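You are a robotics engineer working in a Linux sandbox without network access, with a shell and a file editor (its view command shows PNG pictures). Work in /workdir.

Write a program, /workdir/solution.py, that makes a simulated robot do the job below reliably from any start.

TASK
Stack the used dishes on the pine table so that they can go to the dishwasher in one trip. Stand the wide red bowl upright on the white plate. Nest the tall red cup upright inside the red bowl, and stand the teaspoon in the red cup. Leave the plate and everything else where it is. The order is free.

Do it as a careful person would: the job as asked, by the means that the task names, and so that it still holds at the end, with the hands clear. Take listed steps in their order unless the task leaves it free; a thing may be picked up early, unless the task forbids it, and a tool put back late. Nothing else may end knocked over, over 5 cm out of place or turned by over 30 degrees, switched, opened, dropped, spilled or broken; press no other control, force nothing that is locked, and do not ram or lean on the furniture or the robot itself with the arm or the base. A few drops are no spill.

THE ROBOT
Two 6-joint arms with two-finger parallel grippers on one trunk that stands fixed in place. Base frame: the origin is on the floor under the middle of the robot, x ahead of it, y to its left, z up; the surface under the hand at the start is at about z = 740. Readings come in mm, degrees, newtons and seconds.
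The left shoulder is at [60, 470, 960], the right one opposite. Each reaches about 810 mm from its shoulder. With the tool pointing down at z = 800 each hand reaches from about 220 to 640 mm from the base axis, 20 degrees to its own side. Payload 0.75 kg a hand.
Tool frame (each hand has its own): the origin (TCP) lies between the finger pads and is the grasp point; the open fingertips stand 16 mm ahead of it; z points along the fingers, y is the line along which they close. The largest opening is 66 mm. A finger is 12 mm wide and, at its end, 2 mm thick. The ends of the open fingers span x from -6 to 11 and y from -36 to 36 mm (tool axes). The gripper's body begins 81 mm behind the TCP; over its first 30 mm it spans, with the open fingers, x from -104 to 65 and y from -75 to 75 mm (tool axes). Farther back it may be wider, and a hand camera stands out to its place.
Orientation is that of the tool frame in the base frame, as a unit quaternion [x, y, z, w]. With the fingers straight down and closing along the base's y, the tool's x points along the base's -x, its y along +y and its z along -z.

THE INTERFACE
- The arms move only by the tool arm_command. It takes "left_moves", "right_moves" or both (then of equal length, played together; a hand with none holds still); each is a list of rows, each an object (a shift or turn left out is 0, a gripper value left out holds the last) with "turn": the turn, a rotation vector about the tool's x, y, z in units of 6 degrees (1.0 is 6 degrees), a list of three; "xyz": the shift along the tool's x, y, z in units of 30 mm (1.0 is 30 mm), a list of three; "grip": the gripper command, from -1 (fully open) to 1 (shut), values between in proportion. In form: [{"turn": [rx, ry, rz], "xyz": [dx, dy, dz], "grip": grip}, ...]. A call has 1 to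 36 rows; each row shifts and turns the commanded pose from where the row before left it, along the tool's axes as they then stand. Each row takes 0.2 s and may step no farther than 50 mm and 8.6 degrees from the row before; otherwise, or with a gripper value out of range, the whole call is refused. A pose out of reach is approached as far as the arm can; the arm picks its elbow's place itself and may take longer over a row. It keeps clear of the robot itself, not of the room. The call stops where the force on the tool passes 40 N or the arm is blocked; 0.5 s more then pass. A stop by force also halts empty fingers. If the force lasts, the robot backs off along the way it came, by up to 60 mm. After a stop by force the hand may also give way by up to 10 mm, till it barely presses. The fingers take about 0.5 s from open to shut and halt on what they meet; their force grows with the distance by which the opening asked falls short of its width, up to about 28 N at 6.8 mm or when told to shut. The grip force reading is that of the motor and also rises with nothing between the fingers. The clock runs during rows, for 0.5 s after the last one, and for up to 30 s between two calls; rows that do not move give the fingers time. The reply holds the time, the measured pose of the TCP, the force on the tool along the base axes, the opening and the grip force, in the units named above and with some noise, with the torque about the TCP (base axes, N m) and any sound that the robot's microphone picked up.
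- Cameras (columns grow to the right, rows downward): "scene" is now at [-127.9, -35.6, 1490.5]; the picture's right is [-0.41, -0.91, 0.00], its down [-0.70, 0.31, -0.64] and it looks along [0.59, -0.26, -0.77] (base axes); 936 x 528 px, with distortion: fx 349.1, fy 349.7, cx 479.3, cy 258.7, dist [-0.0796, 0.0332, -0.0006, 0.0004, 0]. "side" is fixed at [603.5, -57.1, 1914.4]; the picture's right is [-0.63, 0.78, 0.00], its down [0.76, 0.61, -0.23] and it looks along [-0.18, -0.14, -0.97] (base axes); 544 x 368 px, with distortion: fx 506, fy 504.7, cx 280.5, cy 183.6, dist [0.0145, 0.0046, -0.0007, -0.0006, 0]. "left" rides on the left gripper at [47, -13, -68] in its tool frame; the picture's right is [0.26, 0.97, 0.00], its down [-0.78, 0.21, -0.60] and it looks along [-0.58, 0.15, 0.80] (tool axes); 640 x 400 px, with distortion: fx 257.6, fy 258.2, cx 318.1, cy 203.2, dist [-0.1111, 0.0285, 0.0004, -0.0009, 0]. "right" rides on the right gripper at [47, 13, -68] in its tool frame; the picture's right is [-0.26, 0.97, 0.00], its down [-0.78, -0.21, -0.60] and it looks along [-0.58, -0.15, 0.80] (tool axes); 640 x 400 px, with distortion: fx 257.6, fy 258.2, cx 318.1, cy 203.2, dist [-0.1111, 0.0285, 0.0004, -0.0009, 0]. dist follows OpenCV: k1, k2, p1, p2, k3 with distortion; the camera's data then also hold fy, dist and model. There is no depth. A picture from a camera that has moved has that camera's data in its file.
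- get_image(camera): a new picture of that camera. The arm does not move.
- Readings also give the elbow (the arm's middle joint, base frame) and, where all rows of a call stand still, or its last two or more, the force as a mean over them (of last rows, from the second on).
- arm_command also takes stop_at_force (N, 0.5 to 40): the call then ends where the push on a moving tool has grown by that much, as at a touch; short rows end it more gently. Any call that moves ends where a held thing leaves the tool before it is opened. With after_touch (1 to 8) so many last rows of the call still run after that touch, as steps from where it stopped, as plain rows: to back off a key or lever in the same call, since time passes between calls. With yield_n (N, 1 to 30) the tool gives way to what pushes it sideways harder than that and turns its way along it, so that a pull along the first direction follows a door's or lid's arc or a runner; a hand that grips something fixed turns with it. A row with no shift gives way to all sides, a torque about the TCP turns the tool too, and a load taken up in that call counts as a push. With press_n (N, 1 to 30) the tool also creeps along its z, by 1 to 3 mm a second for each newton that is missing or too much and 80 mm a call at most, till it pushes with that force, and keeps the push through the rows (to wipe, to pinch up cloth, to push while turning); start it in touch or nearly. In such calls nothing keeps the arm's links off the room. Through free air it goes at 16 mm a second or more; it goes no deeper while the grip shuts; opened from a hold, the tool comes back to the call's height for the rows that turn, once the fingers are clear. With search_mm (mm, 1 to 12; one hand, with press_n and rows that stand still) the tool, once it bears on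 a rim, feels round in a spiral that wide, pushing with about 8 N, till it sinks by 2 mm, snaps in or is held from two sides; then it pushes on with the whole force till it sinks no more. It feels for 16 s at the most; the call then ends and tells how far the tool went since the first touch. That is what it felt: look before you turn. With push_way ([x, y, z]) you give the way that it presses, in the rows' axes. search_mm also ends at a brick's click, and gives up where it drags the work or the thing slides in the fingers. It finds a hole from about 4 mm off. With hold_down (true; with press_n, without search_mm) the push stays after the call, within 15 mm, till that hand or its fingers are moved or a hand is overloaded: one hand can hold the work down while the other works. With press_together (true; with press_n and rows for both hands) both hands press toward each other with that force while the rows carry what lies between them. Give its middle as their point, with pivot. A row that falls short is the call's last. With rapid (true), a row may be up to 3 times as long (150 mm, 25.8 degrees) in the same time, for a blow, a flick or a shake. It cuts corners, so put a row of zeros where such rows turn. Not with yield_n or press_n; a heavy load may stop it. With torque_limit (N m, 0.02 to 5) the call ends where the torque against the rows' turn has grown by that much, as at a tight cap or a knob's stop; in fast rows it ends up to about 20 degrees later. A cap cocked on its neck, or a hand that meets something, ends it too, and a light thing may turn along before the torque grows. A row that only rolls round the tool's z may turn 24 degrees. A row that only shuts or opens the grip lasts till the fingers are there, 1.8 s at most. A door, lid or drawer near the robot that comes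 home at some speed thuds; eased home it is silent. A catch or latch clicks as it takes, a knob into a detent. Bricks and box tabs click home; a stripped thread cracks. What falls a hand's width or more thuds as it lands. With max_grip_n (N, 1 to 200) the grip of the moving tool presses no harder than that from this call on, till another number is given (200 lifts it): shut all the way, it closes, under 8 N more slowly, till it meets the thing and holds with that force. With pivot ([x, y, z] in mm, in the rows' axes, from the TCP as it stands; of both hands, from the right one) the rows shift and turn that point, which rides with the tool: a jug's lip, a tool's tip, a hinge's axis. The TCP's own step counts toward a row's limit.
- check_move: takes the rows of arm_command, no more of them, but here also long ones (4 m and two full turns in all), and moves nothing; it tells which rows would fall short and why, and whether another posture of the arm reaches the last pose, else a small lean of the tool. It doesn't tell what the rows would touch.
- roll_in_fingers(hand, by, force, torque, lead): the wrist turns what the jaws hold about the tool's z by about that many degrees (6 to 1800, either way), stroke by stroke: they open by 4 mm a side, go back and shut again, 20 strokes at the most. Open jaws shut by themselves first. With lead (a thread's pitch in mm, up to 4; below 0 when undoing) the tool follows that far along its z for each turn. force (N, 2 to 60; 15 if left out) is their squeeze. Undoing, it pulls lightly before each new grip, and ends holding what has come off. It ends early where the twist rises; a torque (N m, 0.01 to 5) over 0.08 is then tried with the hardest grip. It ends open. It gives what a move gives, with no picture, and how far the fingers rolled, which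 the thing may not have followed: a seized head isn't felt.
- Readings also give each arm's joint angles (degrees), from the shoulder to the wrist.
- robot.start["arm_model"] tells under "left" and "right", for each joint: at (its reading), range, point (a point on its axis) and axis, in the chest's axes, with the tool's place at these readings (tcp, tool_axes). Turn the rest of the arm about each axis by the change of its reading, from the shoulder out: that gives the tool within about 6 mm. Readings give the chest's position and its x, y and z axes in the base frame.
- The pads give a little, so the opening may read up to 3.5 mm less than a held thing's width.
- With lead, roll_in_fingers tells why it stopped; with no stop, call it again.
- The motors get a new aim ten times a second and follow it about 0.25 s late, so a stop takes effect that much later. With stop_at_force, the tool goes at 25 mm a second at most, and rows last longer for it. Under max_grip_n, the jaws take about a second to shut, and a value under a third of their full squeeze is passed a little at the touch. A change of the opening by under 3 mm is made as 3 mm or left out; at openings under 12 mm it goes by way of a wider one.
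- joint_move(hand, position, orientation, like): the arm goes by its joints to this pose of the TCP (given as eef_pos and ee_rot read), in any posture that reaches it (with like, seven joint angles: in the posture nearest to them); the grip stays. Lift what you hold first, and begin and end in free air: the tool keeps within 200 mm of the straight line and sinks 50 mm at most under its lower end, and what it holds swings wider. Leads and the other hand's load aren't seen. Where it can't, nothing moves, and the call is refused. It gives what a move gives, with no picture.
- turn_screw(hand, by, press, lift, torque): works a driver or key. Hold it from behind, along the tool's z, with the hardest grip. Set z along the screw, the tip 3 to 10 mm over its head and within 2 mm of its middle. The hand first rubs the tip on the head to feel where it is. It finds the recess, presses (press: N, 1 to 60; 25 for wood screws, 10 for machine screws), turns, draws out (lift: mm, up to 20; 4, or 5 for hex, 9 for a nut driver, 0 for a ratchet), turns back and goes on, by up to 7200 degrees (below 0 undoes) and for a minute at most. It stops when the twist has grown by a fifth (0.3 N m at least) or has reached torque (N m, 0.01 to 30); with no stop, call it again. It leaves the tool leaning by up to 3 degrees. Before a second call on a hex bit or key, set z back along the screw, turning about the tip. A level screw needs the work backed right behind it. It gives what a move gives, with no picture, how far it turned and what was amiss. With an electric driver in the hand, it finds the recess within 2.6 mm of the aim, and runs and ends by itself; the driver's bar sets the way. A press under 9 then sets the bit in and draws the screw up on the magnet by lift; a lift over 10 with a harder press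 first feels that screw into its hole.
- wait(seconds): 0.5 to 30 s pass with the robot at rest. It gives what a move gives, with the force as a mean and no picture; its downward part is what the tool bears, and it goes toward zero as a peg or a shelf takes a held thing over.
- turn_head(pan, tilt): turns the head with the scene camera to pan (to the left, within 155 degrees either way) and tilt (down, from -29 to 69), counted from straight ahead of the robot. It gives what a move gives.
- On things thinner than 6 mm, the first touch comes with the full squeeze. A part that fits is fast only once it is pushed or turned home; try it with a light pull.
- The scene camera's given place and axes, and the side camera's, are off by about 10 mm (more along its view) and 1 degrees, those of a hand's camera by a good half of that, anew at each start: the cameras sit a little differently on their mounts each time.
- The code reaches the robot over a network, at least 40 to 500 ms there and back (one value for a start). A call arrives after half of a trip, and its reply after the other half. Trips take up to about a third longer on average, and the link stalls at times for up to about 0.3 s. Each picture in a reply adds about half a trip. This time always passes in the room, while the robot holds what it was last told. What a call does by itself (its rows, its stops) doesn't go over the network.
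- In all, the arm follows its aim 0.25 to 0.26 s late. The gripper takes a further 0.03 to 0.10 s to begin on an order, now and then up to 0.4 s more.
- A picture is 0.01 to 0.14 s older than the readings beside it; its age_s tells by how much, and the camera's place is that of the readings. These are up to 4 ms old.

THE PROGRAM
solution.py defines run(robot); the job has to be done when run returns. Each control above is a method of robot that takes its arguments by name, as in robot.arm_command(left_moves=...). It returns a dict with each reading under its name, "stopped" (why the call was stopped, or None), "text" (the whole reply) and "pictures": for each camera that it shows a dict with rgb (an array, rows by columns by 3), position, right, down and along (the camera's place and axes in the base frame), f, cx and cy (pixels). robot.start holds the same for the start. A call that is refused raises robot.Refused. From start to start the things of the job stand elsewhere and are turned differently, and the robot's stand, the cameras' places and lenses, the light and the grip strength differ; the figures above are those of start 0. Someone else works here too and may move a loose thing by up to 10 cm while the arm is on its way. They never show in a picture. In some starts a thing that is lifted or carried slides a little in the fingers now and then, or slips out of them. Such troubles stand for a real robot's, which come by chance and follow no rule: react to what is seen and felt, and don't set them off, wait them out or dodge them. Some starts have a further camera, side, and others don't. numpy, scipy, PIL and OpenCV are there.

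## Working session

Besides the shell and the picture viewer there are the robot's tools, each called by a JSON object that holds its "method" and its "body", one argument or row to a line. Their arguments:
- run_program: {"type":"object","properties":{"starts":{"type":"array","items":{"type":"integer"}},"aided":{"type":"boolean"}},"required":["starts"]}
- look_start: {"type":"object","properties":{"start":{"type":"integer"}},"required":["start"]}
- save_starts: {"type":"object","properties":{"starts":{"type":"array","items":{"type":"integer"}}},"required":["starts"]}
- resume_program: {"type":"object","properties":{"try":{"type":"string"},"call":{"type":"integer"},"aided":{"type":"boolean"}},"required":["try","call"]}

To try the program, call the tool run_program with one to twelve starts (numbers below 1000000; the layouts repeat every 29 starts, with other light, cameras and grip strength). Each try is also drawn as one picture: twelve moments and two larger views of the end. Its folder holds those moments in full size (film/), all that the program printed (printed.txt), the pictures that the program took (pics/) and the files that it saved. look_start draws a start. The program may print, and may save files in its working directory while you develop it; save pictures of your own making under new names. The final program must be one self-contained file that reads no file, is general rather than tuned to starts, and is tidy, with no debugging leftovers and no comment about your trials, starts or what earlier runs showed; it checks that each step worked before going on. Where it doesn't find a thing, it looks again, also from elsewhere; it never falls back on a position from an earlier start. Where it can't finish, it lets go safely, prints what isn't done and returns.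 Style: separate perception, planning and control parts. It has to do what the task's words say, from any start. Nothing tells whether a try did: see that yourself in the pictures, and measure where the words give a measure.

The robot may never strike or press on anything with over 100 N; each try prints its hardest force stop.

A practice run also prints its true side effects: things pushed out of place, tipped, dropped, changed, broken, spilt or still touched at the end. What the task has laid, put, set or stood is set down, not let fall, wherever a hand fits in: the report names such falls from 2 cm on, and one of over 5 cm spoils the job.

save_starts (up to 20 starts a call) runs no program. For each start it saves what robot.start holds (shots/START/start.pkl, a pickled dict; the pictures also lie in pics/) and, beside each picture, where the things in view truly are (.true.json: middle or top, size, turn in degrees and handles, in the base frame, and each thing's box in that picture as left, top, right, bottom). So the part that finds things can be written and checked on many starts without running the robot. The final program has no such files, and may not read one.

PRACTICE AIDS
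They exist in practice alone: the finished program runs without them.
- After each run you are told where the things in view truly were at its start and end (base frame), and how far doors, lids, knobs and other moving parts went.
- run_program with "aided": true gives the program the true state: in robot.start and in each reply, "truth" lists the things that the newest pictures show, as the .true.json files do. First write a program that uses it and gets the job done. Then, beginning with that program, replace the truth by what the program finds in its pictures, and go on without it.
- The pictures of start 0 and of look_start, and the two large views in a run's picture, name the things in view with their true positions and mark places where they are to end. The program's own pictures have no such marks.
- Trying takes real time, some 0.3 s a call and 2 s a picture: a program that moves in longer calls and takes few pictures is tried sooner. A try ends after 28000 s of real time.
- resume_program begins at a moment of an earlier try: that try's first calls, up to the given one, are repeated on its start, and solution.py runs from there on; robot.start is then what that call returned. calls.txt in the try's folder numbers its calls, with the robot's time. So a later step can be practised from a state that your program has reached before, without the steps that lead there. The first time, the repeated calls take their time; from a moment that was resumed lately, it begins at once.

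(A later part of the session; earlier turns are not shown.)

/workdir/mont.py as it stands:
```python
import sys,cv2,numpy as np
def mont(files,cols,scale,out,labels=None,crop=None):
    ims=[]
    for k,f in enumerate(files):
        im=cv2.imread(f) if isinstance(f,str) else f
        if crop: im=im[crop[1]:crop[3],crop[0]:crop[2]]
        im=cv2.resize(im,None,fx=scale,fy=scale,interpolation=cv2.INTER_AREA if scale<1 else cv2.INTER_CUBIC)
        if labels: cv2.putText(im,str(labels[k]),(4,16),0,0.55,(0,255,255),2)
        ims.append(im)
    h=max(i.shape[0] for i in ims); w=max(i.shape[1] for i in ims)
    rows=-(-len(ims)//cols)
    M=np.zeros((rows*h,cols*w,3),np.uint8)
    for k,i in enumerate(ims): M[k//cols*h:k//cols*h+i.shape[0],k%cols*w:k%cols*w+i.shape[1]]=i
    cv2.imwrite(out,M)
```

```bash
cd /workdir && cat src/p1_geometry.py src/p4_control.py
```

```text
"""Stack the dishes: the bowl on the plate, the cup in the bowl, the teaspoon in the cup.

Parts: geometry and models, perception, planning, control, and the job itself.
Units are mm and degrees; poses are 4 x 4 matrices in the base frame.
"""
from dataclasses import dataclass, field, replace
from functools import partial
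from itertools import islice, product

import cv2
import numpy as np
from scipy.spatial import cKDTree
from scipy.spatial.transform import Rotation

# ======================================================================================
# Geometry and models
# ======================================================================================

X, Y, Z = np.eye(3)
SIDES = ("left", "right")
TABLE_Z = 740.0
PLATFORM_TOP, PLATFORM_FRONT = 833.0, 192.0  # the slab that the arms stand on
TRUNK_FRONT = 25.0


class Trouble(Exception):
    """A step did not work; the job looks again and tries anew."""


def other_side(side):
    return SIDES[1 - SIDES.index(side)]


def unit(v):
    return v / np.maximum(np.linalg.norm(v, axis=-1, keepdims=True), 1e-9)


def grid(*axes):
    """All combinations of the values on the axes, one to a row."""
    return np.stack(np.meshgrid(*axes, indexing="ij"), -1).reshape(-1, len(axes)).astype(float)


def span(half, step):
    return np.arange(-half, half + step / 2, step)


def shift(offset):
    offset = np.asarray(offset, float)
    pose = np.tile(np.eye(4), offset.shape[:-1] + (1, 1))
    pose[..., :3, 3] = offset
    return pose


def spin(rotvec):
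    """The pose that turns by a rotation vector."""
    rotvec = np.asarray(rotvec, float)
    pose = shift(np.zeros(rotvec.shape))
    matrices = Rotation.from_rotvec(np.nan_to_num(rotvec).reshape(-1, 3), degrees=True).as_matrix()
    pose[..., :3, :3] = matrices.reshape(rotvec.shape + (3,))
    return pose


def turn(axis, angle):
    return spin(np.asarray(angle, float)[..., None] * axis)


def rotvec_of(pose):
    return Rotation.from_matrix(pose[..., :3, :3]).as_rotvec(degrees=True)


def inverse(pose):
    back = shift(np.zeros(pose.shape[:-2] + (3,)))
    back[..., :3, :3] = np.swapaxes(pose[..., :3, :3], -1, -2)
    return back @ shift(-pose[..., :3, 3])


def carry(pose, points):
    """Points (n, 3) given in the frames of the poses, in the base frame."""
    return points @ np.swapaxes(pose[..., :3, :3], -1, -2) + pose[..., None, :3, 3]


def twist_about(point, twist):
    """The motion that turns by twist[:3] about the point and shifts by twist[3:]."""
    return shift(point + twist[3:]) @ spin(twist[:3]) @ shift(-point)


def blend(start, end, parts):
    """Poses on the straight way from one pose to another."""
    parts = np.asarray(parts, float)[:, None]
    poses = start @ spin(parts * rotvec_of(inverse(start) @ end))
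    poses[:, :3, 3] = start[:3, 3] + parts * (end[:3, 3] - start[:3, 3])
    return poses


def resample(rows, marks, at):
    """Interpolate the rows, which belong to the marks, at other marks."""
    return np.stack([np.interp(at, marks, column) for column in np.transpose(rows)], -1)


def angle_between(a, b):
    return np.degrees(np.arccos(np.clip(np.sum(unit(a) * unit(b), -1), -1, 1)))


def upright_to(axis):
    """The least turn that takes z to the axis."""
    return spin(unit(np.cross(Z, axis) + 1e-7 * X) * np.asarray(angle_between(axis, Z))[..., None])


def as_balls(points, radius=0.0):
    return np.concatenate([points, np.broadcast_to(radius, points.shape[:-1])[..., None]], -1)


def circle(radius, height, count):
    a = np.arange(count) * 2 * np.pi / count
    return np.c_[radius * np.cos(a), radius * np.sin(a), np.full(count, float(height))]


@dataclass(frozen=True)
class Shape:
    """A dish as a thin shell of revolution about z, with its foot at z = 0."""

    name: str
    colour: str
    heights: tuple
    radii: tuple
    floor_radius: float
    floor_height: float

    @property
    def height(self):
        return self.heights[-1]

    @property
    def rim(self):
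        return self.radii[-1]

    def radius(self, z):
        return np.interp(z, self.heights, self.radii)

    def slope(self, z):
        return (self.radius(z + 1) - self.radius(z - 1)) / 2

    def skin(self, scale=1.0):
        """Points spread over the wall."""
        levels = np.linspace(3, self.height - 1, 6)
        return np.concatenate([circle(self.radius(z) * scale, z, 16) for z in levels])

    def distance(self, points):
        """Distance from points in the dish's frame to its wall or floor."""
        z, r = points[..., 2], np.hypot(points[..., 0], points[..., 1])
        beyond = np.maximum(np.maximum(z - self.height, -z), 0)
        wall = np.hypot(beyond, r - self.radius(z) + WALL / 2) - WALL / 2
        floor = np.hypot(np.maximum(r - self.floor_radius, 0),
                         np.maximum(np.maximum(z - self.floor_height, -z), 0))
        return np.minimum(wall, floor)


WALL = 2.5
PLATE = Shape("plate", "white", (0, 7, 20), (60, 70, 99.7), 62, 6.5)
BOWL = Shape("bowl", "red", (0, 6, 15, 25, 40, 55, 72, 89),
             (28, 29.7, 31.2, 34.2, 40.3, 46.4, 53.9, 63.1), 26.3, 8)
CUP = Shape("cup", "red", (0, 6, 40, 75, 110, 146), (28.4, 31.5, 32.7, 33.5, 34.3, 35.5), 28.4, 7)
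SUPPORT = {BOWL: PLATE, CUP: BOWL}
SEAT = {BOWL: 6.5, CUP: 19.0}  # height of a dish's foot over the foot of its support
PLAY = {BOWL: 20.0, CUP: 10.0}  # how far from the middle of its support a dish may stand


@dataclass
class Dish:
    """A dish, and how sure its pose is: across (mm), in height (mm) and in tilt (degrees)."""

    shape: Shape
    pose: np.ndarray
    doubt: tuple = (30.0, 0.3, 0.1)

    @property
    def foot(self):
        return self.pose[:3, 3]

    @property
    def tilt(self):
        return angle_between(self.pose[:3, 2], Z)

    def local(self, points):
        return (points - self.foot) @ self.pose[:3, :3]

    def unspun(self):
        """The same dish, in a frame that is not turned about its axis."""
        return replace(self, pose=shift(self.foot) @ upright_to(self.pose[:3, 2]))

    def moved_from(self, pose):
        """How far the foot or the rim lies from where it would in another pose."""
        axis = np.array([0 * Z, self.shape.height * Z])
        return np.linalg.norm(carry(self.pose, axis) - carry(pose, axis), axis=1).max()


# The spoon's frame has its origin under the handle's end, x toward its bowl and z up.
# Its cross-sections are: x, half its width, z.
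SPOON = np.array([[0, 3.5, 2.5], [10, 4.7, 2], [22, 4.8, 2.3], [50, 3.9, 7.2], [86, 2.4, 13], [96, 4, 11.5],
                  [103, 10, 10.5], [111, 13.6, 10], [119, 14.5, 10], [127, 12.8, 10], [135, 8, 10], [140, 2, 10]])
SPOON_TIP = SPOON[-1] * [1, 0, 1]
SPOON_MIDDLE = np.array([70.0, 0, 0])
SPOON_BALANCE = 79.0  # x of its centre of mass


def spoon_axis(x):
    """Points on the spoon's middle line."""
    return np.stack([x, 0 * x, np.interp(x, SPOON[:, 0], SPOON[:, 2])], -1)


def spoon_points():
    """Points along both edges of the spoon."""
    return np.r_[SPOON, SPOON * [1, -1, 1]]


# The hand in the tool frame. A finger's cross-sections are: z, least x, greatest x, thickness.
FULL_OPENING = 66.0
FINGER = np.array([[16, -1, 9, 2], [0, -4, 13, 7], [-20, -10, 18, 14], [-40, -21, 27, 24],
                   [-60, -28, 28, 27]], float)
FINGER_OUTLINE = np.array([[-6, 0, -14], [-0.7, 0, 16], [8.9, 0, 16], [8.9, 1.6, 16], [16.3, 11, -14]])
PAD_X = 4.0
PINCH = np.array([PAD_X, 0, 4])  # where the pads hold the spoon
HAND_BALLS = np.array(
    [[0, y, -88, 27] for y in (-58, -30, 0, 30, 58)]
    + [[50, y, -78, 17] for y in (-13, 13)]
    + [[-88, 0, -113, 32], [-50, 0, -115, 25], [0, 0, -125, 38], [0, 0, -165, 40], [0, 0, -200, 42]],
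    float)


def finger_points(opening, step=5.0):
    """Points along the edges of both fingers."""
    z = np.arange(16, -61, -step)
    low, high, thick = (np.interp(-z, -FINGER[:, 0], FINGER[:, k]) for k in (1, 2, 3))
    return np.concatenate([np.c_[x, sign * (opening / 2 + y), z]
                           for x in (low, high) for y in (0 * z, thick) for sign in (-1, 1)])


class Kinematics:
    """A six-joint arm with a roll, pitch, roll wrist. All methods take batches."""

    JOINTS = [0, 1, 3, 4, 5, 6]  # the third of the seven readings is a fixed joint
    LINK_TO_TOOL = turn(Y, 90)

    def __init__(self, model, chest):
        points, axes = np.array(model["point"]), np.array(model["axis"])
        self.shoulder = points[1] + chest
        upper = points[3] - points[1]
        self.upper = np.linalg.norm(upper)
        self.fore = np.linalg.norm(points[5] - points[3])
        self.hand = np.linalg.norm(model["tcp"] - points[5])
        self.sense = np.sign(axes[0][2])
        self.crank = np.degrees(np.arcsin(unit(upper) @ np.cross(axes[1], Z))) - model["at"][1]
        self.low, self.high = np.array(model["range"])[self.JOINTS].T

    def frames(self, q):
        """The frame after each joint, with x along the link, and last the tool's."""
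        waist = shift(self.shoulder) @ turn(Z, self.sense * q[..., 0])
        upper = waist @ turn(Y, q[..., 1] + self.crank - 90)
        fore = upper @ shift(self.upper * X) @ turn(Y, q[..., 2] - self.crank)
        rolled = fore @ shift(self.fore * X) @ turn(X, self.sense * q[..., 3])
        pitched = rolled @ turn(Y, q[..., 4])
        hand = pitched @ turn(X, self.sense * q[..., 5])
        return waist, upper, fore, rolled, pitched, hand, hand @ shift(self.hand * X) @ self.LINK_TO_TOOL

    def forward(self, q):
        return self.frames(q)[-1]

    def links(self, q):
        """Balls that cover the upper arm and the forearm."""
        _, upper, fore, *_ = self.frames(q)
        parts = np.linspace(0.15, 1, 6)[:, None] * X
        return as_balls(np.concatenate([carry(upper, parts * self.upper), carry(fore, parts * self.fore)], -2), 48.0)

    def twists(self, q, point):
        """For each joint, the turn and the shift of the point that one degree gives (6 x 6)."""
        columns = []
        for frame, axis in zip(self.frames(q), (Z * self.sense, Y, Y, X * self.sense, Y, X * self.sense)):
            axis = frame[:3, :3] @ axis
            columns.append(np.r_[axis, np.radians(np.cross(axis, point - frame[:3, 3]))])
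        return np.array(columns).T

    def solve(self, pose):
        """Joint angles for a pose of the tool, elbow up and wrist bent down; NaN out of reach."""
        wrist = pose[..., :3, 3] - self.hand * pose[..., :3, 2] - self.shoulder
        reach = np.linalg.norm(wrist, axis=-1)
        reach = np.where((reach < self.upper + self.fore) & (reach > 100), reach, np.nan)
        waist = np.degrees(np.arctan2(wrist[..., 1], wrist[..., 0]))
        lift = np.arccos((self.upper**2 + reach**2 - self.fore**2) / (2 * self.upper * reach))
        bend = np.arccos((reach**2 - self.upper**2 - self.fore**2) / (2 * self.upper * self.fore))
        shoulder = 90 - np.degrees(np.arcsin(wrist[..., 2] / reach) + lift) - self.crank
        elbow = np.degrees(bend) + self.crank
        rest = turn(Y, 90 - shoulder - elbow) @ turn(Z, -waist) @ pose @ inverse(self.LINK_TO_TOOL)
        pitch = np.degrees(np.arccos(np.clip(rest[..., 0, 0], -1, 1)))
        roll = np.degrees(np.arctan2(rest[..., 1, 0], -rest[..., 2, 0]))
        twist = np.degrees(np.arctan2(rest[..., 0, 1], rest[..., 0, 2]))
        return np.stack([self.sense * waist, shoulder, elbow, self.sense * roll, pitch, self.sense * twist], -1)


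@dataclass
class Load:
    """A thing in a hand: a dish's shape, or None for the spoon, and the tool's pose in its frame."""

    side: str
    shape: Shape
    grip: np.ndarray

    def points(self, tool):
        """Points that the thing takes up, for poses of the tool; the spoon may also swing down."""
        if self.shape:
            return carry(tool @ inverse(self.grip), self.shape.skin())
        overhang = SPOON_TIP[0] - 2 * carry(self.grip, PINCH[None])[0, 0]
        plumb = carry(tool, PINCH[None]) - np.linspace(0, 1.2 * max(overhang, 0), 5)[:, None] * Z
        plumb[..., 2] = np.maximum(plumb[..., 2], TABLE_Z + 40)
        return np.concatenate([carry(tool @ inverse(self.grip), spoon_points()), plumb], -2)


@dataclass
class Scene:
    """What is known to be on the table."""

    dishes: dict = field(default_factory=dict)  # Shape -> Dish
    spoon: np.ndarray = None  # its pose, if it has been seen lying
    clutter: cKDTree = None  # points that fill the other things
    spots: np.ndarray = None  # points on the table, well inside its edge

    def seat(self, shape):
        """Where a dish's foot belongs."""
        return self.dishes[SUPPORT[shape]].foot + SEAT[shape] * Z

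    def seated(self, shape):
        """Whether a dish stands upright in the middle of its support."""
        if shape not in self.dishes or SUPPORT[shape] not in self.dishes:
            return False
        dish = self.dishes[shape]
        miss = dish.foot - self.seat(shape)
        return np.hypot(*miss[:2]) < PLAY[shape] and abs(miss[2]) < 9 and dish.tilt < 7

    def unseated(self):
        """The dishes that are not yet in their places, the lower one first."""
        return [shape for shape in (BOWL, CUP) if not self.seated(shape)]

    def rests_in(self, shape, other):
        """Whether one dish is in or over another."""
        return np.hypot(*self.dishes[other].local(self.dishes[shape].foot)[:2]) < other.rim

    def spoon_near(self, places, distance):
        """Whether the spoon is known to lie within that distance of each place on the table."""
        if self.spoon is None:
            return np.zeros(places.shape[:-1], bool)
        return cKDTree(carry(self.spoon, spoon_points())[:, :2]).query(places[..., :2])[0] < distance

    def without(self, *shapes):
        return replace(self, dishes={shape: dish for shape, dish in self.dishes.items() if shape not in shapes})

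    def clearance(self, balls):
        """Least distance from balls (..., n, 4) to the platform and the things on the table."""
        points = np.nan_to_num(balls[..., :3])
        gaps = np.hypot(np.maximum(points[..., 0] - PLATFORM_FRONT, 0), np.maximum(points[..., 2] - PLATFORM_TOP, 0))
        for dish in self.dishes.values():
            gaps = np.minimum(gaps, dish.shape.distance(dish.local(points)))
        if self.clutter is not None:
            gaps = np.minimum(gaps, self.clutter.query(points, distance_upper_bound=100)[0])
        return (gaps - balls[..., 3]).min(-1)


# ======================================================================================
# Control
# ======================================================================================

FAST, STEADY, SLOW, CREEP = 36.0, 20.0, 10.0, 4.0  # mm a row
TOUCH = 3.0  # N
STIFFNESS = 1.0  # N for each mm that the command lies beyond the hand
SAG = np.array([0, -0.7, 0, 0, 0, 0])  # degrees by which the joints are aimed off, to bear the arm's weight
THINNEST, THICKEST = 0.6, 12.0  # what the opening reads on a rim or a handle
EDGEWISE = 2.8  # it reads more on the edges of the spoon, and less on its faces
HEAD_TILT = 52.0


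class Arm:
    """One arm. Poses are where the hand truly is, by the rig's estimate."""

    def __init__(self, body, side):
        self.body, self.side = body, side
        self.kinematics = body.rig.kinematics[side]
        self.command = self.joints  # the joint angles that the motors aim at
        self.trim = SAG  # added to a command, against sag and friction
        self.drifted = False

    def reading(self, name):
        return self.body.readings[f"{self.side}_{name}"]

    @property
    def joints(self):
        return np.array(self.reading("joint angles"))[Kinematics.JOINTS]

    @property
    def pose(self):
        return self.body.rig.hand_pose(self.side, self.joints)

    @property
    def aim(self):
        """The pose that the hand has last been sent to."""
        return self.body.rig.hand_pose(self.side, self.command - self.trim)

    @property
    def opening(self):
        return self.reading("grip_width")

    def send(self, rows, **options):
        self.body.readings = self.body.robot.arm_command(**{f"{self.side}_moves": rows}, **options)
        if self.body.readings["stopped"] or "out of reach" in self.body.readings["text"]:
            self.abort(self.body.readings["stopped"] or "out of reach")

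    def abort(self, reason):
        """A move has ended early: go on from where the arm is."""
        self.command, self.trim, self.drifted = self.joints, np.zeros(6), True
        raise Trouble(f"the {self.side} arm stopped: {reason}")

    def follow(self, waypoints, pace):
        """Move through joint angles, at pace mm a row."""
        if waypoints is None:
            raise Trouble(f"the {self.side} arm has no free way")
        corners = np.r_[[self.command], np.atleast_2d(waypoints) + self.trim]
        if not np.isfinite(corners).all():
            raise Trouble(f"out of the {self.side} arm's reach")
        dense = resample(corners, np.arange(len(corners)), np.linspace(0, len(corners) - 1, 12 * len(corners) - 11))
        shifts, turns = self._steps(dense)
        effort = np.maximum(np.linalg.norm(shifts, axis=1), 5 * np.linalg.norm(turns, axis=1)) / pace
        effort = np.r_[0, np.cumsum(effort + 1e-6)]
        path = resample(dense, effort, np.linspace(0, effort[-1], int(effort[-1]) + 2))
        rows = [{"xyz": (d / 30).tolist(), "turn": (r / 6).tolist()} for d, r in zip(*self._steps(path))]
        for first in range(0, len(rows), 36):
            self.send(rows[first:first + 36])
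        self.command = path[-1]
        miss = inverse(self.aim) @ self.pose
        if np.linalg.norm(miss[:3, 3]) > 50 or np.linalg.norm(rotvec_of(miss)) > 10:
            self.abort("far from its aim")

    def _steps(self, path):
        poses = self.kinematics.forward(path)
        steps = inverse(poses[:-1]) @ poses[1:]
        return steps[:, :3, 3], rotvec_of(steps)

    def line(self, pose, pace):
        """Move the hand in a straight line."""
        self.follow(self.body.rig.joints_for(self.side, blend(self.aim, pose, np.linspace(0.125, 1, 8))), pace)

    def move_on(self, wanted, onward):
        """Go on to other joint angles, making up for the lag behind those that were wanted."""
        self.trim = np.clip(self.trim + 0.8 * (wanted - self.joints), -3, 3)
        self.follow(onward, SLOW)

    def settle(self, pose, tolerance=2.0, tries=4):
        """In free air, trim the command until the readings show the hand at the pose."""
        wanted = self.body.rig.joints_for(self.side, pose)
        for _ in range(tries):
            miss = inverse(pose) @ self.pose
            if np.linalg.norm(miss[:3, 3]) < tolerance and np.linalg.norm(rotvec_of(miss)) < tolerance:
                return
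            self.move_on(wanted, wanted)

    def reach(self, pose, pace=SLOW, **limits):
        self.line(pose, pace)
        self.settle(pose, **limits)

    def close_in(self, standoff, pose, **limits):
        """Keep closely to a straight line. The lag depends on the direction, so it is measured on the way."""
        stops = blend(standoff, pose, [0.2, 0.4, 0.55, 0.75, 1])
        self.line(standoff, SLOW)
        self.line(stops[0], SLOW)
        joints = self.body.rig.joints_for(self.side, stops)
        for wanted, onward in zip(joints, joints[1:]):
            self.move_on(wanted, onward)
        self.settle(pose, **limits)

    def rise_to(self, pose):
        """Leave a thing. The arm trails most on its way up, so it is first seen to rise."""
        self.reach(shift(12 * Z) @ self.pose, tolerance=7)
        self.reach(pose, tolerance=10)

    def back_off(self):
        """Open the hand and draw it back along its fingers."""
        self.grip(max(HANDOVER_OPENING, self.opening))
        self.reach(self.pose @ shift(-12 * Z), tolerance=7)
        self.line(self.aim @ shift((12 - APPROACH) * Z), STEADY)

    def step_aside(self):
        """Move the hand a little way out to its own side."""
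        self.line(shift(APPROACH * np.sign(self.kinematics.shoulder[1]) * Y) @ self.aim, STEADY)

    def touch_down(self):
        """Sink, by some 25 mm at most, until the hand or its load bears lightly on something. Returns how far."""
        before, aim = self.pose, self.aim
        down = self.kinematics.forward(self.command)[:3, :3].T @ -Z
        self.send([{}] * 8, press_n=TOUCH, push_way=down.tolist())
        sunk = before[2, 3] - self.pose[2, 3]
        lowered = self.body.rig.joints_for(self.side, shift(-(sunk + TOUCH / STIFFNESS) * Z) @ aim)
        if np.isfinite(lowered).all():
            self.command = lowered + self.trim
        self.drifted = True
        return sunk

    def renew_command(self):
        """A press moves the motors' aim by an untold amount; in free air, give them a known one."""
        if self.drifted:
            pose = self.kinematics.forward(self.command)
            self.body.readings = self.body.robot.joint_move(
                hand=self.side, position=pose[:3, 3].tolist(),
                orientation=Rotation.from_matrix(pose[:3, :3]).as_quat().tolist())
            self.drifted = False

    def ease_off(self):
        """Take the push off fingertips that rest on the table, so that they can slide."""
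        self.line(shift(5 * Z) @ self.aim, CREEP)

    def grip(self, opening):
        """Move the fingers; if they catch on what the tips rest on, the stop frees them for a second go."""
        rows = [{"grip": float(np.clip(1 - 2 * opening / FULL_OPENING, -1, 1))}]
        try:
            self.send(rows)
        except Trouble:
            self.send(rows)

    def pinches(self):
        """Whether the shut fingers have something between them; in doubt they are shut once more."""
        if not THINNEST < self.opening < THICKEST:
            self.grip(0)
        return self.opening > THINNEST


class Body:
    """The robot with its newest readings, its cameras and the rig that calibrates them."""

    def __init__(self, robot):
        self.robot, self.readings = robot, robot.start
        chest = np.array(robot.start["chest position"])
        self.rig = Rig({side: Kinematics(robot.start["arm_model"][side], chest) for side in SIDES})
        self.arms = {side: Arm(self, side) for side in SIDES}

    def look(self, camera):
        picture = self.robot.get_image(camera=camera)["pictures"][camera]
        view = View(camera, picture, self.arms[camera].joints if camera in SIDES else None)
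        return self.place(view)

    def place(self, view):
        self.rig.place(view)
        balls, fingers = [], []
        for side, arm in self.arms.items():
            balls.append(self.rig.kinematics[side].links(arm.joints))
            if side != view.camera:
                balls.append(as_balls(carry(arm.pose, HAND_BALLS[:, :3]), HAND_BALLS[:, 3]))
            points = finger_points(arm.opening)
            for finger in (points[points[:, 1] * sign >= 0] for sign in (-1, 1)):
                if (carry(inverse(view.pose) @ arm.pose, finger)[:, 2] > 0).all() or side == view.camera:
                    fingers.append(carry(arm.pose, finger))
        view.mark_robot(np.concatenate(balls), fingers)
        return view

    def turn_head(self, pan, tilt):
        self.readings = self.robot.turn_head(pan=pan, tilt=tilt)
```

View /workdir/runs/081_start6029/film.png

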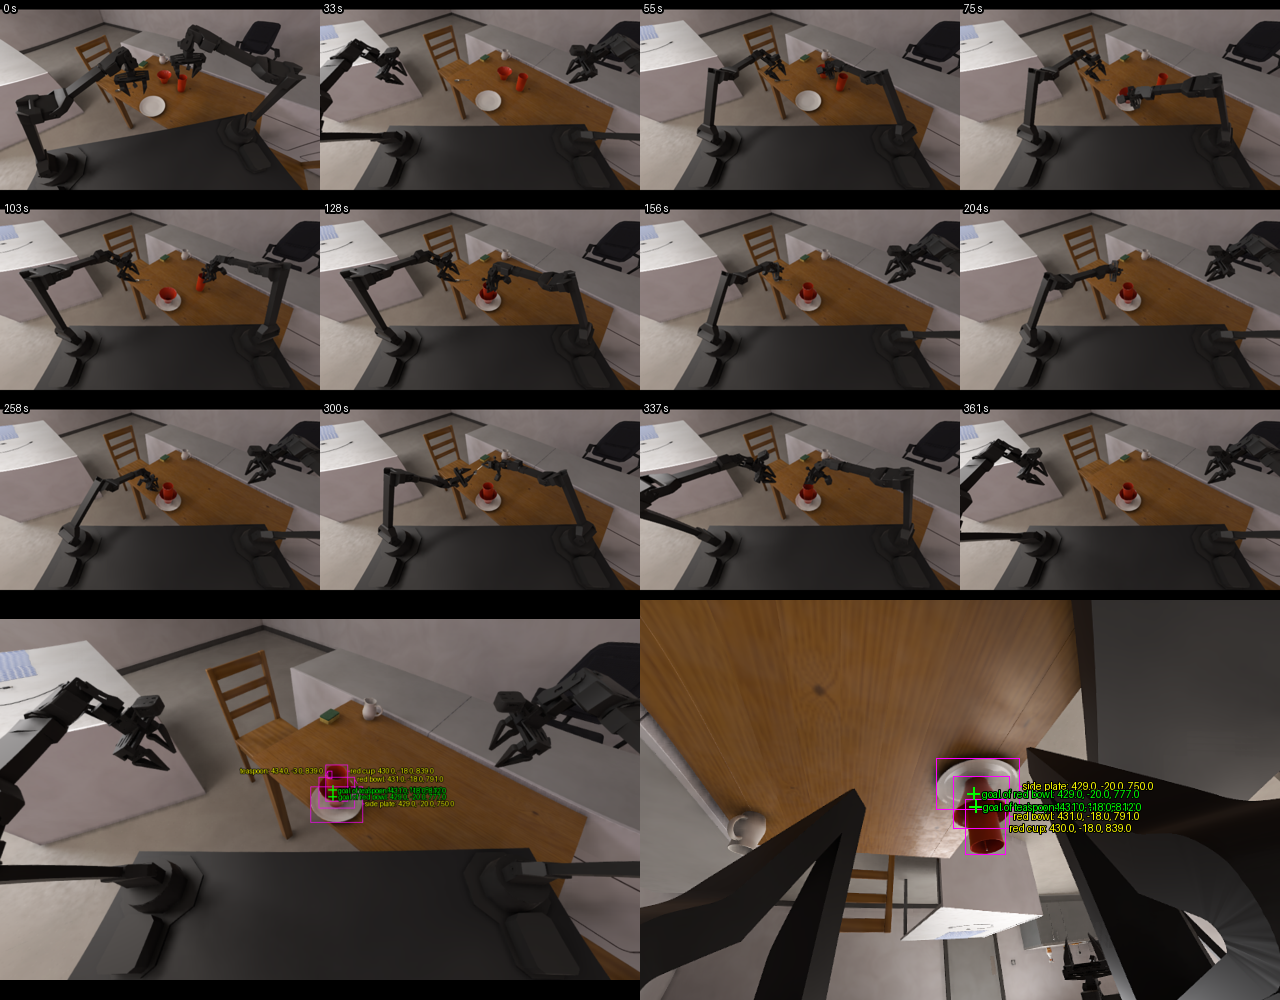

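View /workdir/runs/081_start6035/film.png

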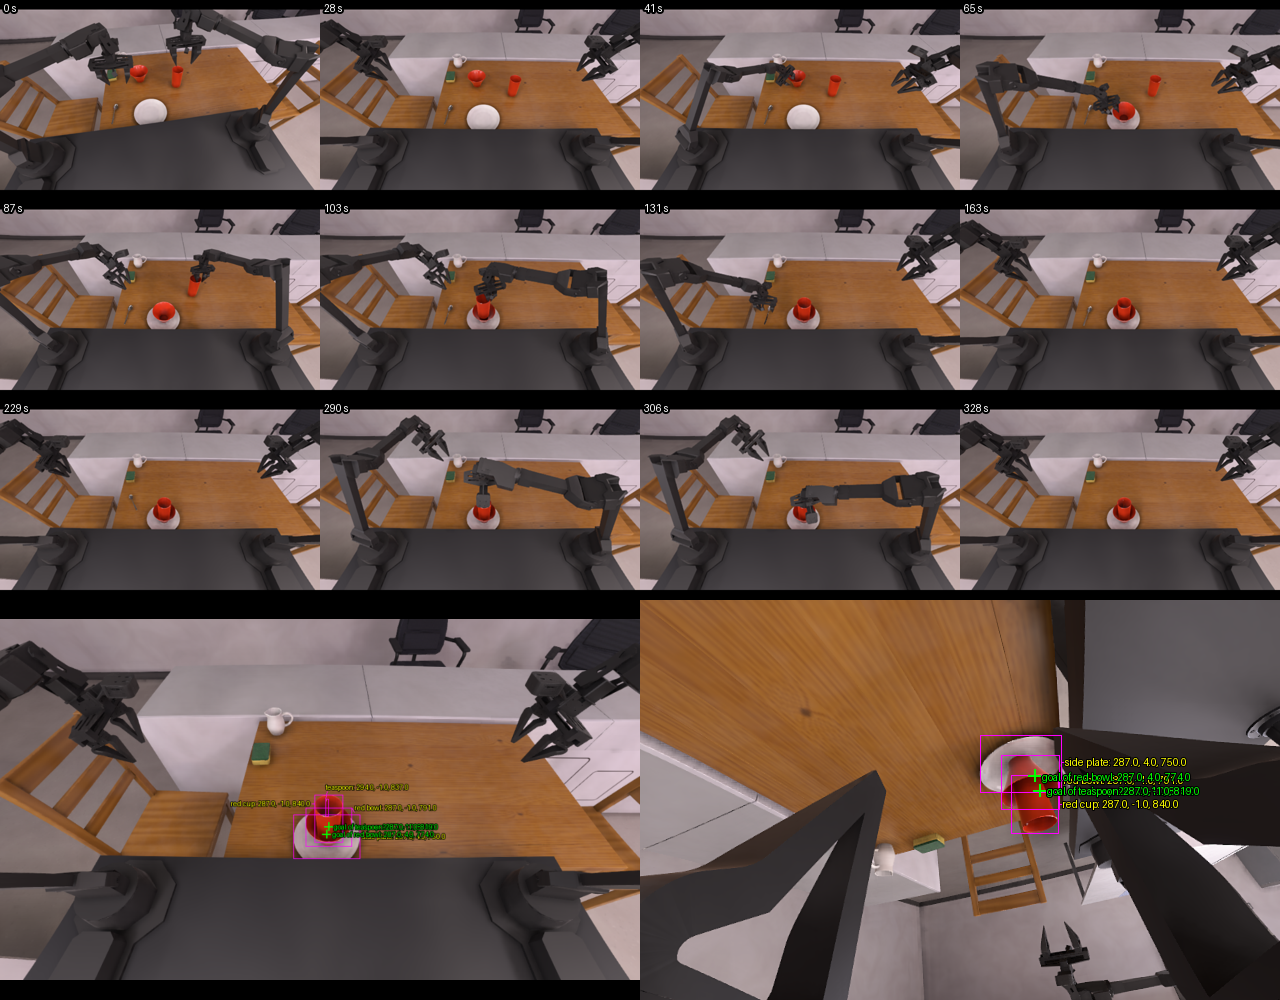

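```bash
cd /workdir && python3 - <<'E'
import glob
from mont import mont
fs=[sorted(glob.glob(d+'/film/*.png'))[-1] for d in sorted(glob.glob('runs/081_*'))]
mont(fs,3,0.9,'v/a.png',[f.split('/')[1][9:] for f in fs],crop=(100,40,560,300))
E
for s in 6029 6035 6026; do echo $s; ls runs/081_start$s/pics | grep png | tail -62| tr '\n' ' '; echo; done
```

```text
6029
056_scene.png 057_left.png 058_right.png 060_scene.png 061_left.png 062_right.png 075_scene.png 076_left.png 077_right.png 081_scene.png 082_right.png 089_scene.png 090_right.png 095_scene.png 096_left.png 097_right.png 099_scene.png 100_left.png 101_right.png 107_scene.png 108_left.png 109_right.png 115_scene.png 116_left.png 117_right.png 129_scene.png 130_left.png 131_right.png 134_left.png 139_left.png 148_scene.png 149_left.png 150_right.png 155_scene.png 156_left.png 157_right.png 190_scene.png 191_left.png 192_right.png 194_left.png 197_scene.png 198_left.png 199_right.png 201_left.png 204_left.png 217_scene.png 218_left.png 219_right.png 235_scene.png 236_left.png 237_right.png 241_scene.png 242_left.png 243_right.png 247_scene.png 248_left.png 249_right.png 268_scene.png 269_left.png 270_right.png 272_scene.png 273_right.png 
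6035
042_left.png 043_right.png 045_scene.png 046_left.png 047_right.png 056_scene.png 057_left.png 058_right.png 060_scene.png 061_left.png 062_right.png 074_scene.png 075_left.png 076_right.png 080_scene.png 081_right.png 089_scene.png 090_right.png 095_scene.png 096_left.png 097_right.png 100_scene.png 101_left.png 102_right.png 112_scene.png 113_left.png 114_right.png 120_scene.png 121_left.png 122_right.png 133_scene.png 134_left.png 135_right.png 138_left.png 142_left.png 165_scene.png 166_left.png 167_right.png 169_left.png 174_left.png 185_scene.png 186_left.png 187_right.png 217_scene.png 218_left.png 219_right.png 221_left.png 225_left.png 237_scene.png 238_left.png 239_right.png 251_scene.png 252_left.png 253_right.png 259_scene.png 260_left.png 261_right.png 280_scene.png 281_left.png 282_right.png 284_scene.png 285_left.png 
6026
021_scene.png 022_left.png 023_right.png 027_scene.png 028_left.png 034_scene.png 035_left.png 040_scene.png 041_left.png 042_right.png 045_scene.png 046_left.png 047_right.png 055_scene.png 056_left.png 057_right.png 059_scene.png 060_left.png 061_right.png 073_scene.png 074_left.png 075_right.png 079_scene.png 080_right.png 087_scene.png 088_right.png 093_scene.png 094_left.png 095_right.png 098_scene.png 099_left.png 100_right.png 110_scene.png 111_left.png 112_right.png 115_scene.png 116_left.png 117_right.png 129_scene.png 130_left.png 131_right.png 134_left.png 138_left.png 162_scene.png 163_left.png 164_right.png 166_left.png 171_left.png 184_scene.png 185_left.png 186_right.png 198_scene.png 199_left.png 200_right.png 205_scene.png 206_left.png 207_right.png 227_scene.png 228_left.png 229_right.png 231_scene.png 232_left.png 
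```

View /workdir/v/a.png

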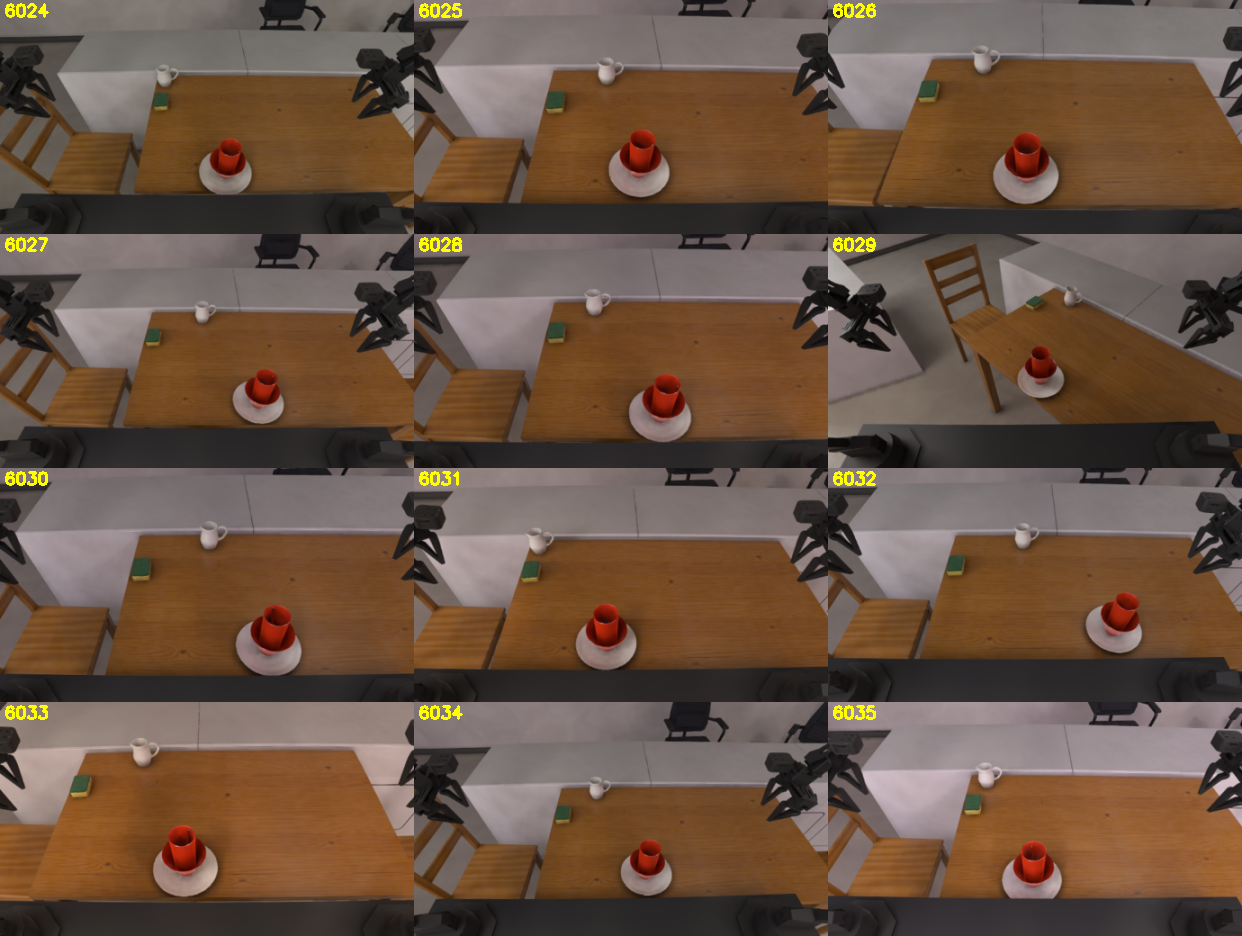

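```bash
cd /workdir && python3 - <<'E'
from mont import mont
a='runs/081_start6029/pics/'; b='runs/081_start6035/pics/'
fs=[a+'148_scene.png',a+'149_left.png',a+'150_right.png',a+'155_scene.png',a+'156_left.png',a+'157_right.png',b+'185_scene.png',b+'186_left.png',b+'187_right.png']
import cv2
ims=[]
for f in fs:
    im=cv2.imread(f)
    if 'scene' in f: im=cv2.resize(im[40:290,250:650],(640,400),interpolation=cv2.INTER_CUBIC)
    ims.append(im)
mont(ims,3,0.9,'v/a.png',[f[14:18]+' '+f.split('/')[-1] for f in fs])
E
sed -n 125,165p runs/081_start6029/calls.txt | tr '\n' ';'
```

```text
125 166.4 s arm_command;126 167.5 s arm_command;127 169.0 s arm_command;128 170.7 s arm_command;129 170.8 s get_image;130 171.1 s get_image;131 171.6 s get_image;132 176.3 s arm_command;133 177.4 s arm_command;134 182.5 s arm_command;135 182.7 s get_image;136 183.0 s get_image;137 183.3 s get_image;138 185.2 s arm_command;139 186.2 s arm_command;140 187.3 s arm_command;141 188.6 s arm_command;142 189.7 s arm_command;143 190.7 s arm_command;144 191.8 s arm_command;145 192.7 s arm_command;146 194.2 s arm_command;147 195.3 s arm_command;148 196.3 s arm_command;149 197.2 s arm_command;150 198.7 s arm_command;151 204.1 s arm_command;152 206.2 s arm_command;153 207.7 s arm_command;154 208.6 s arm_command;155 210.8 s arm_command;156 211.9 s arm_command;157 213.4 s arm_command;158 214.5 s arm_command;159 215.7 s arm_command;160 216.8 s arm_command;161 218.5 s arm_command;162 223.8 s arm_command;163 224.7 s joint_move;164 225.8 s arm_command;165 227.3 s arm_command;
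```

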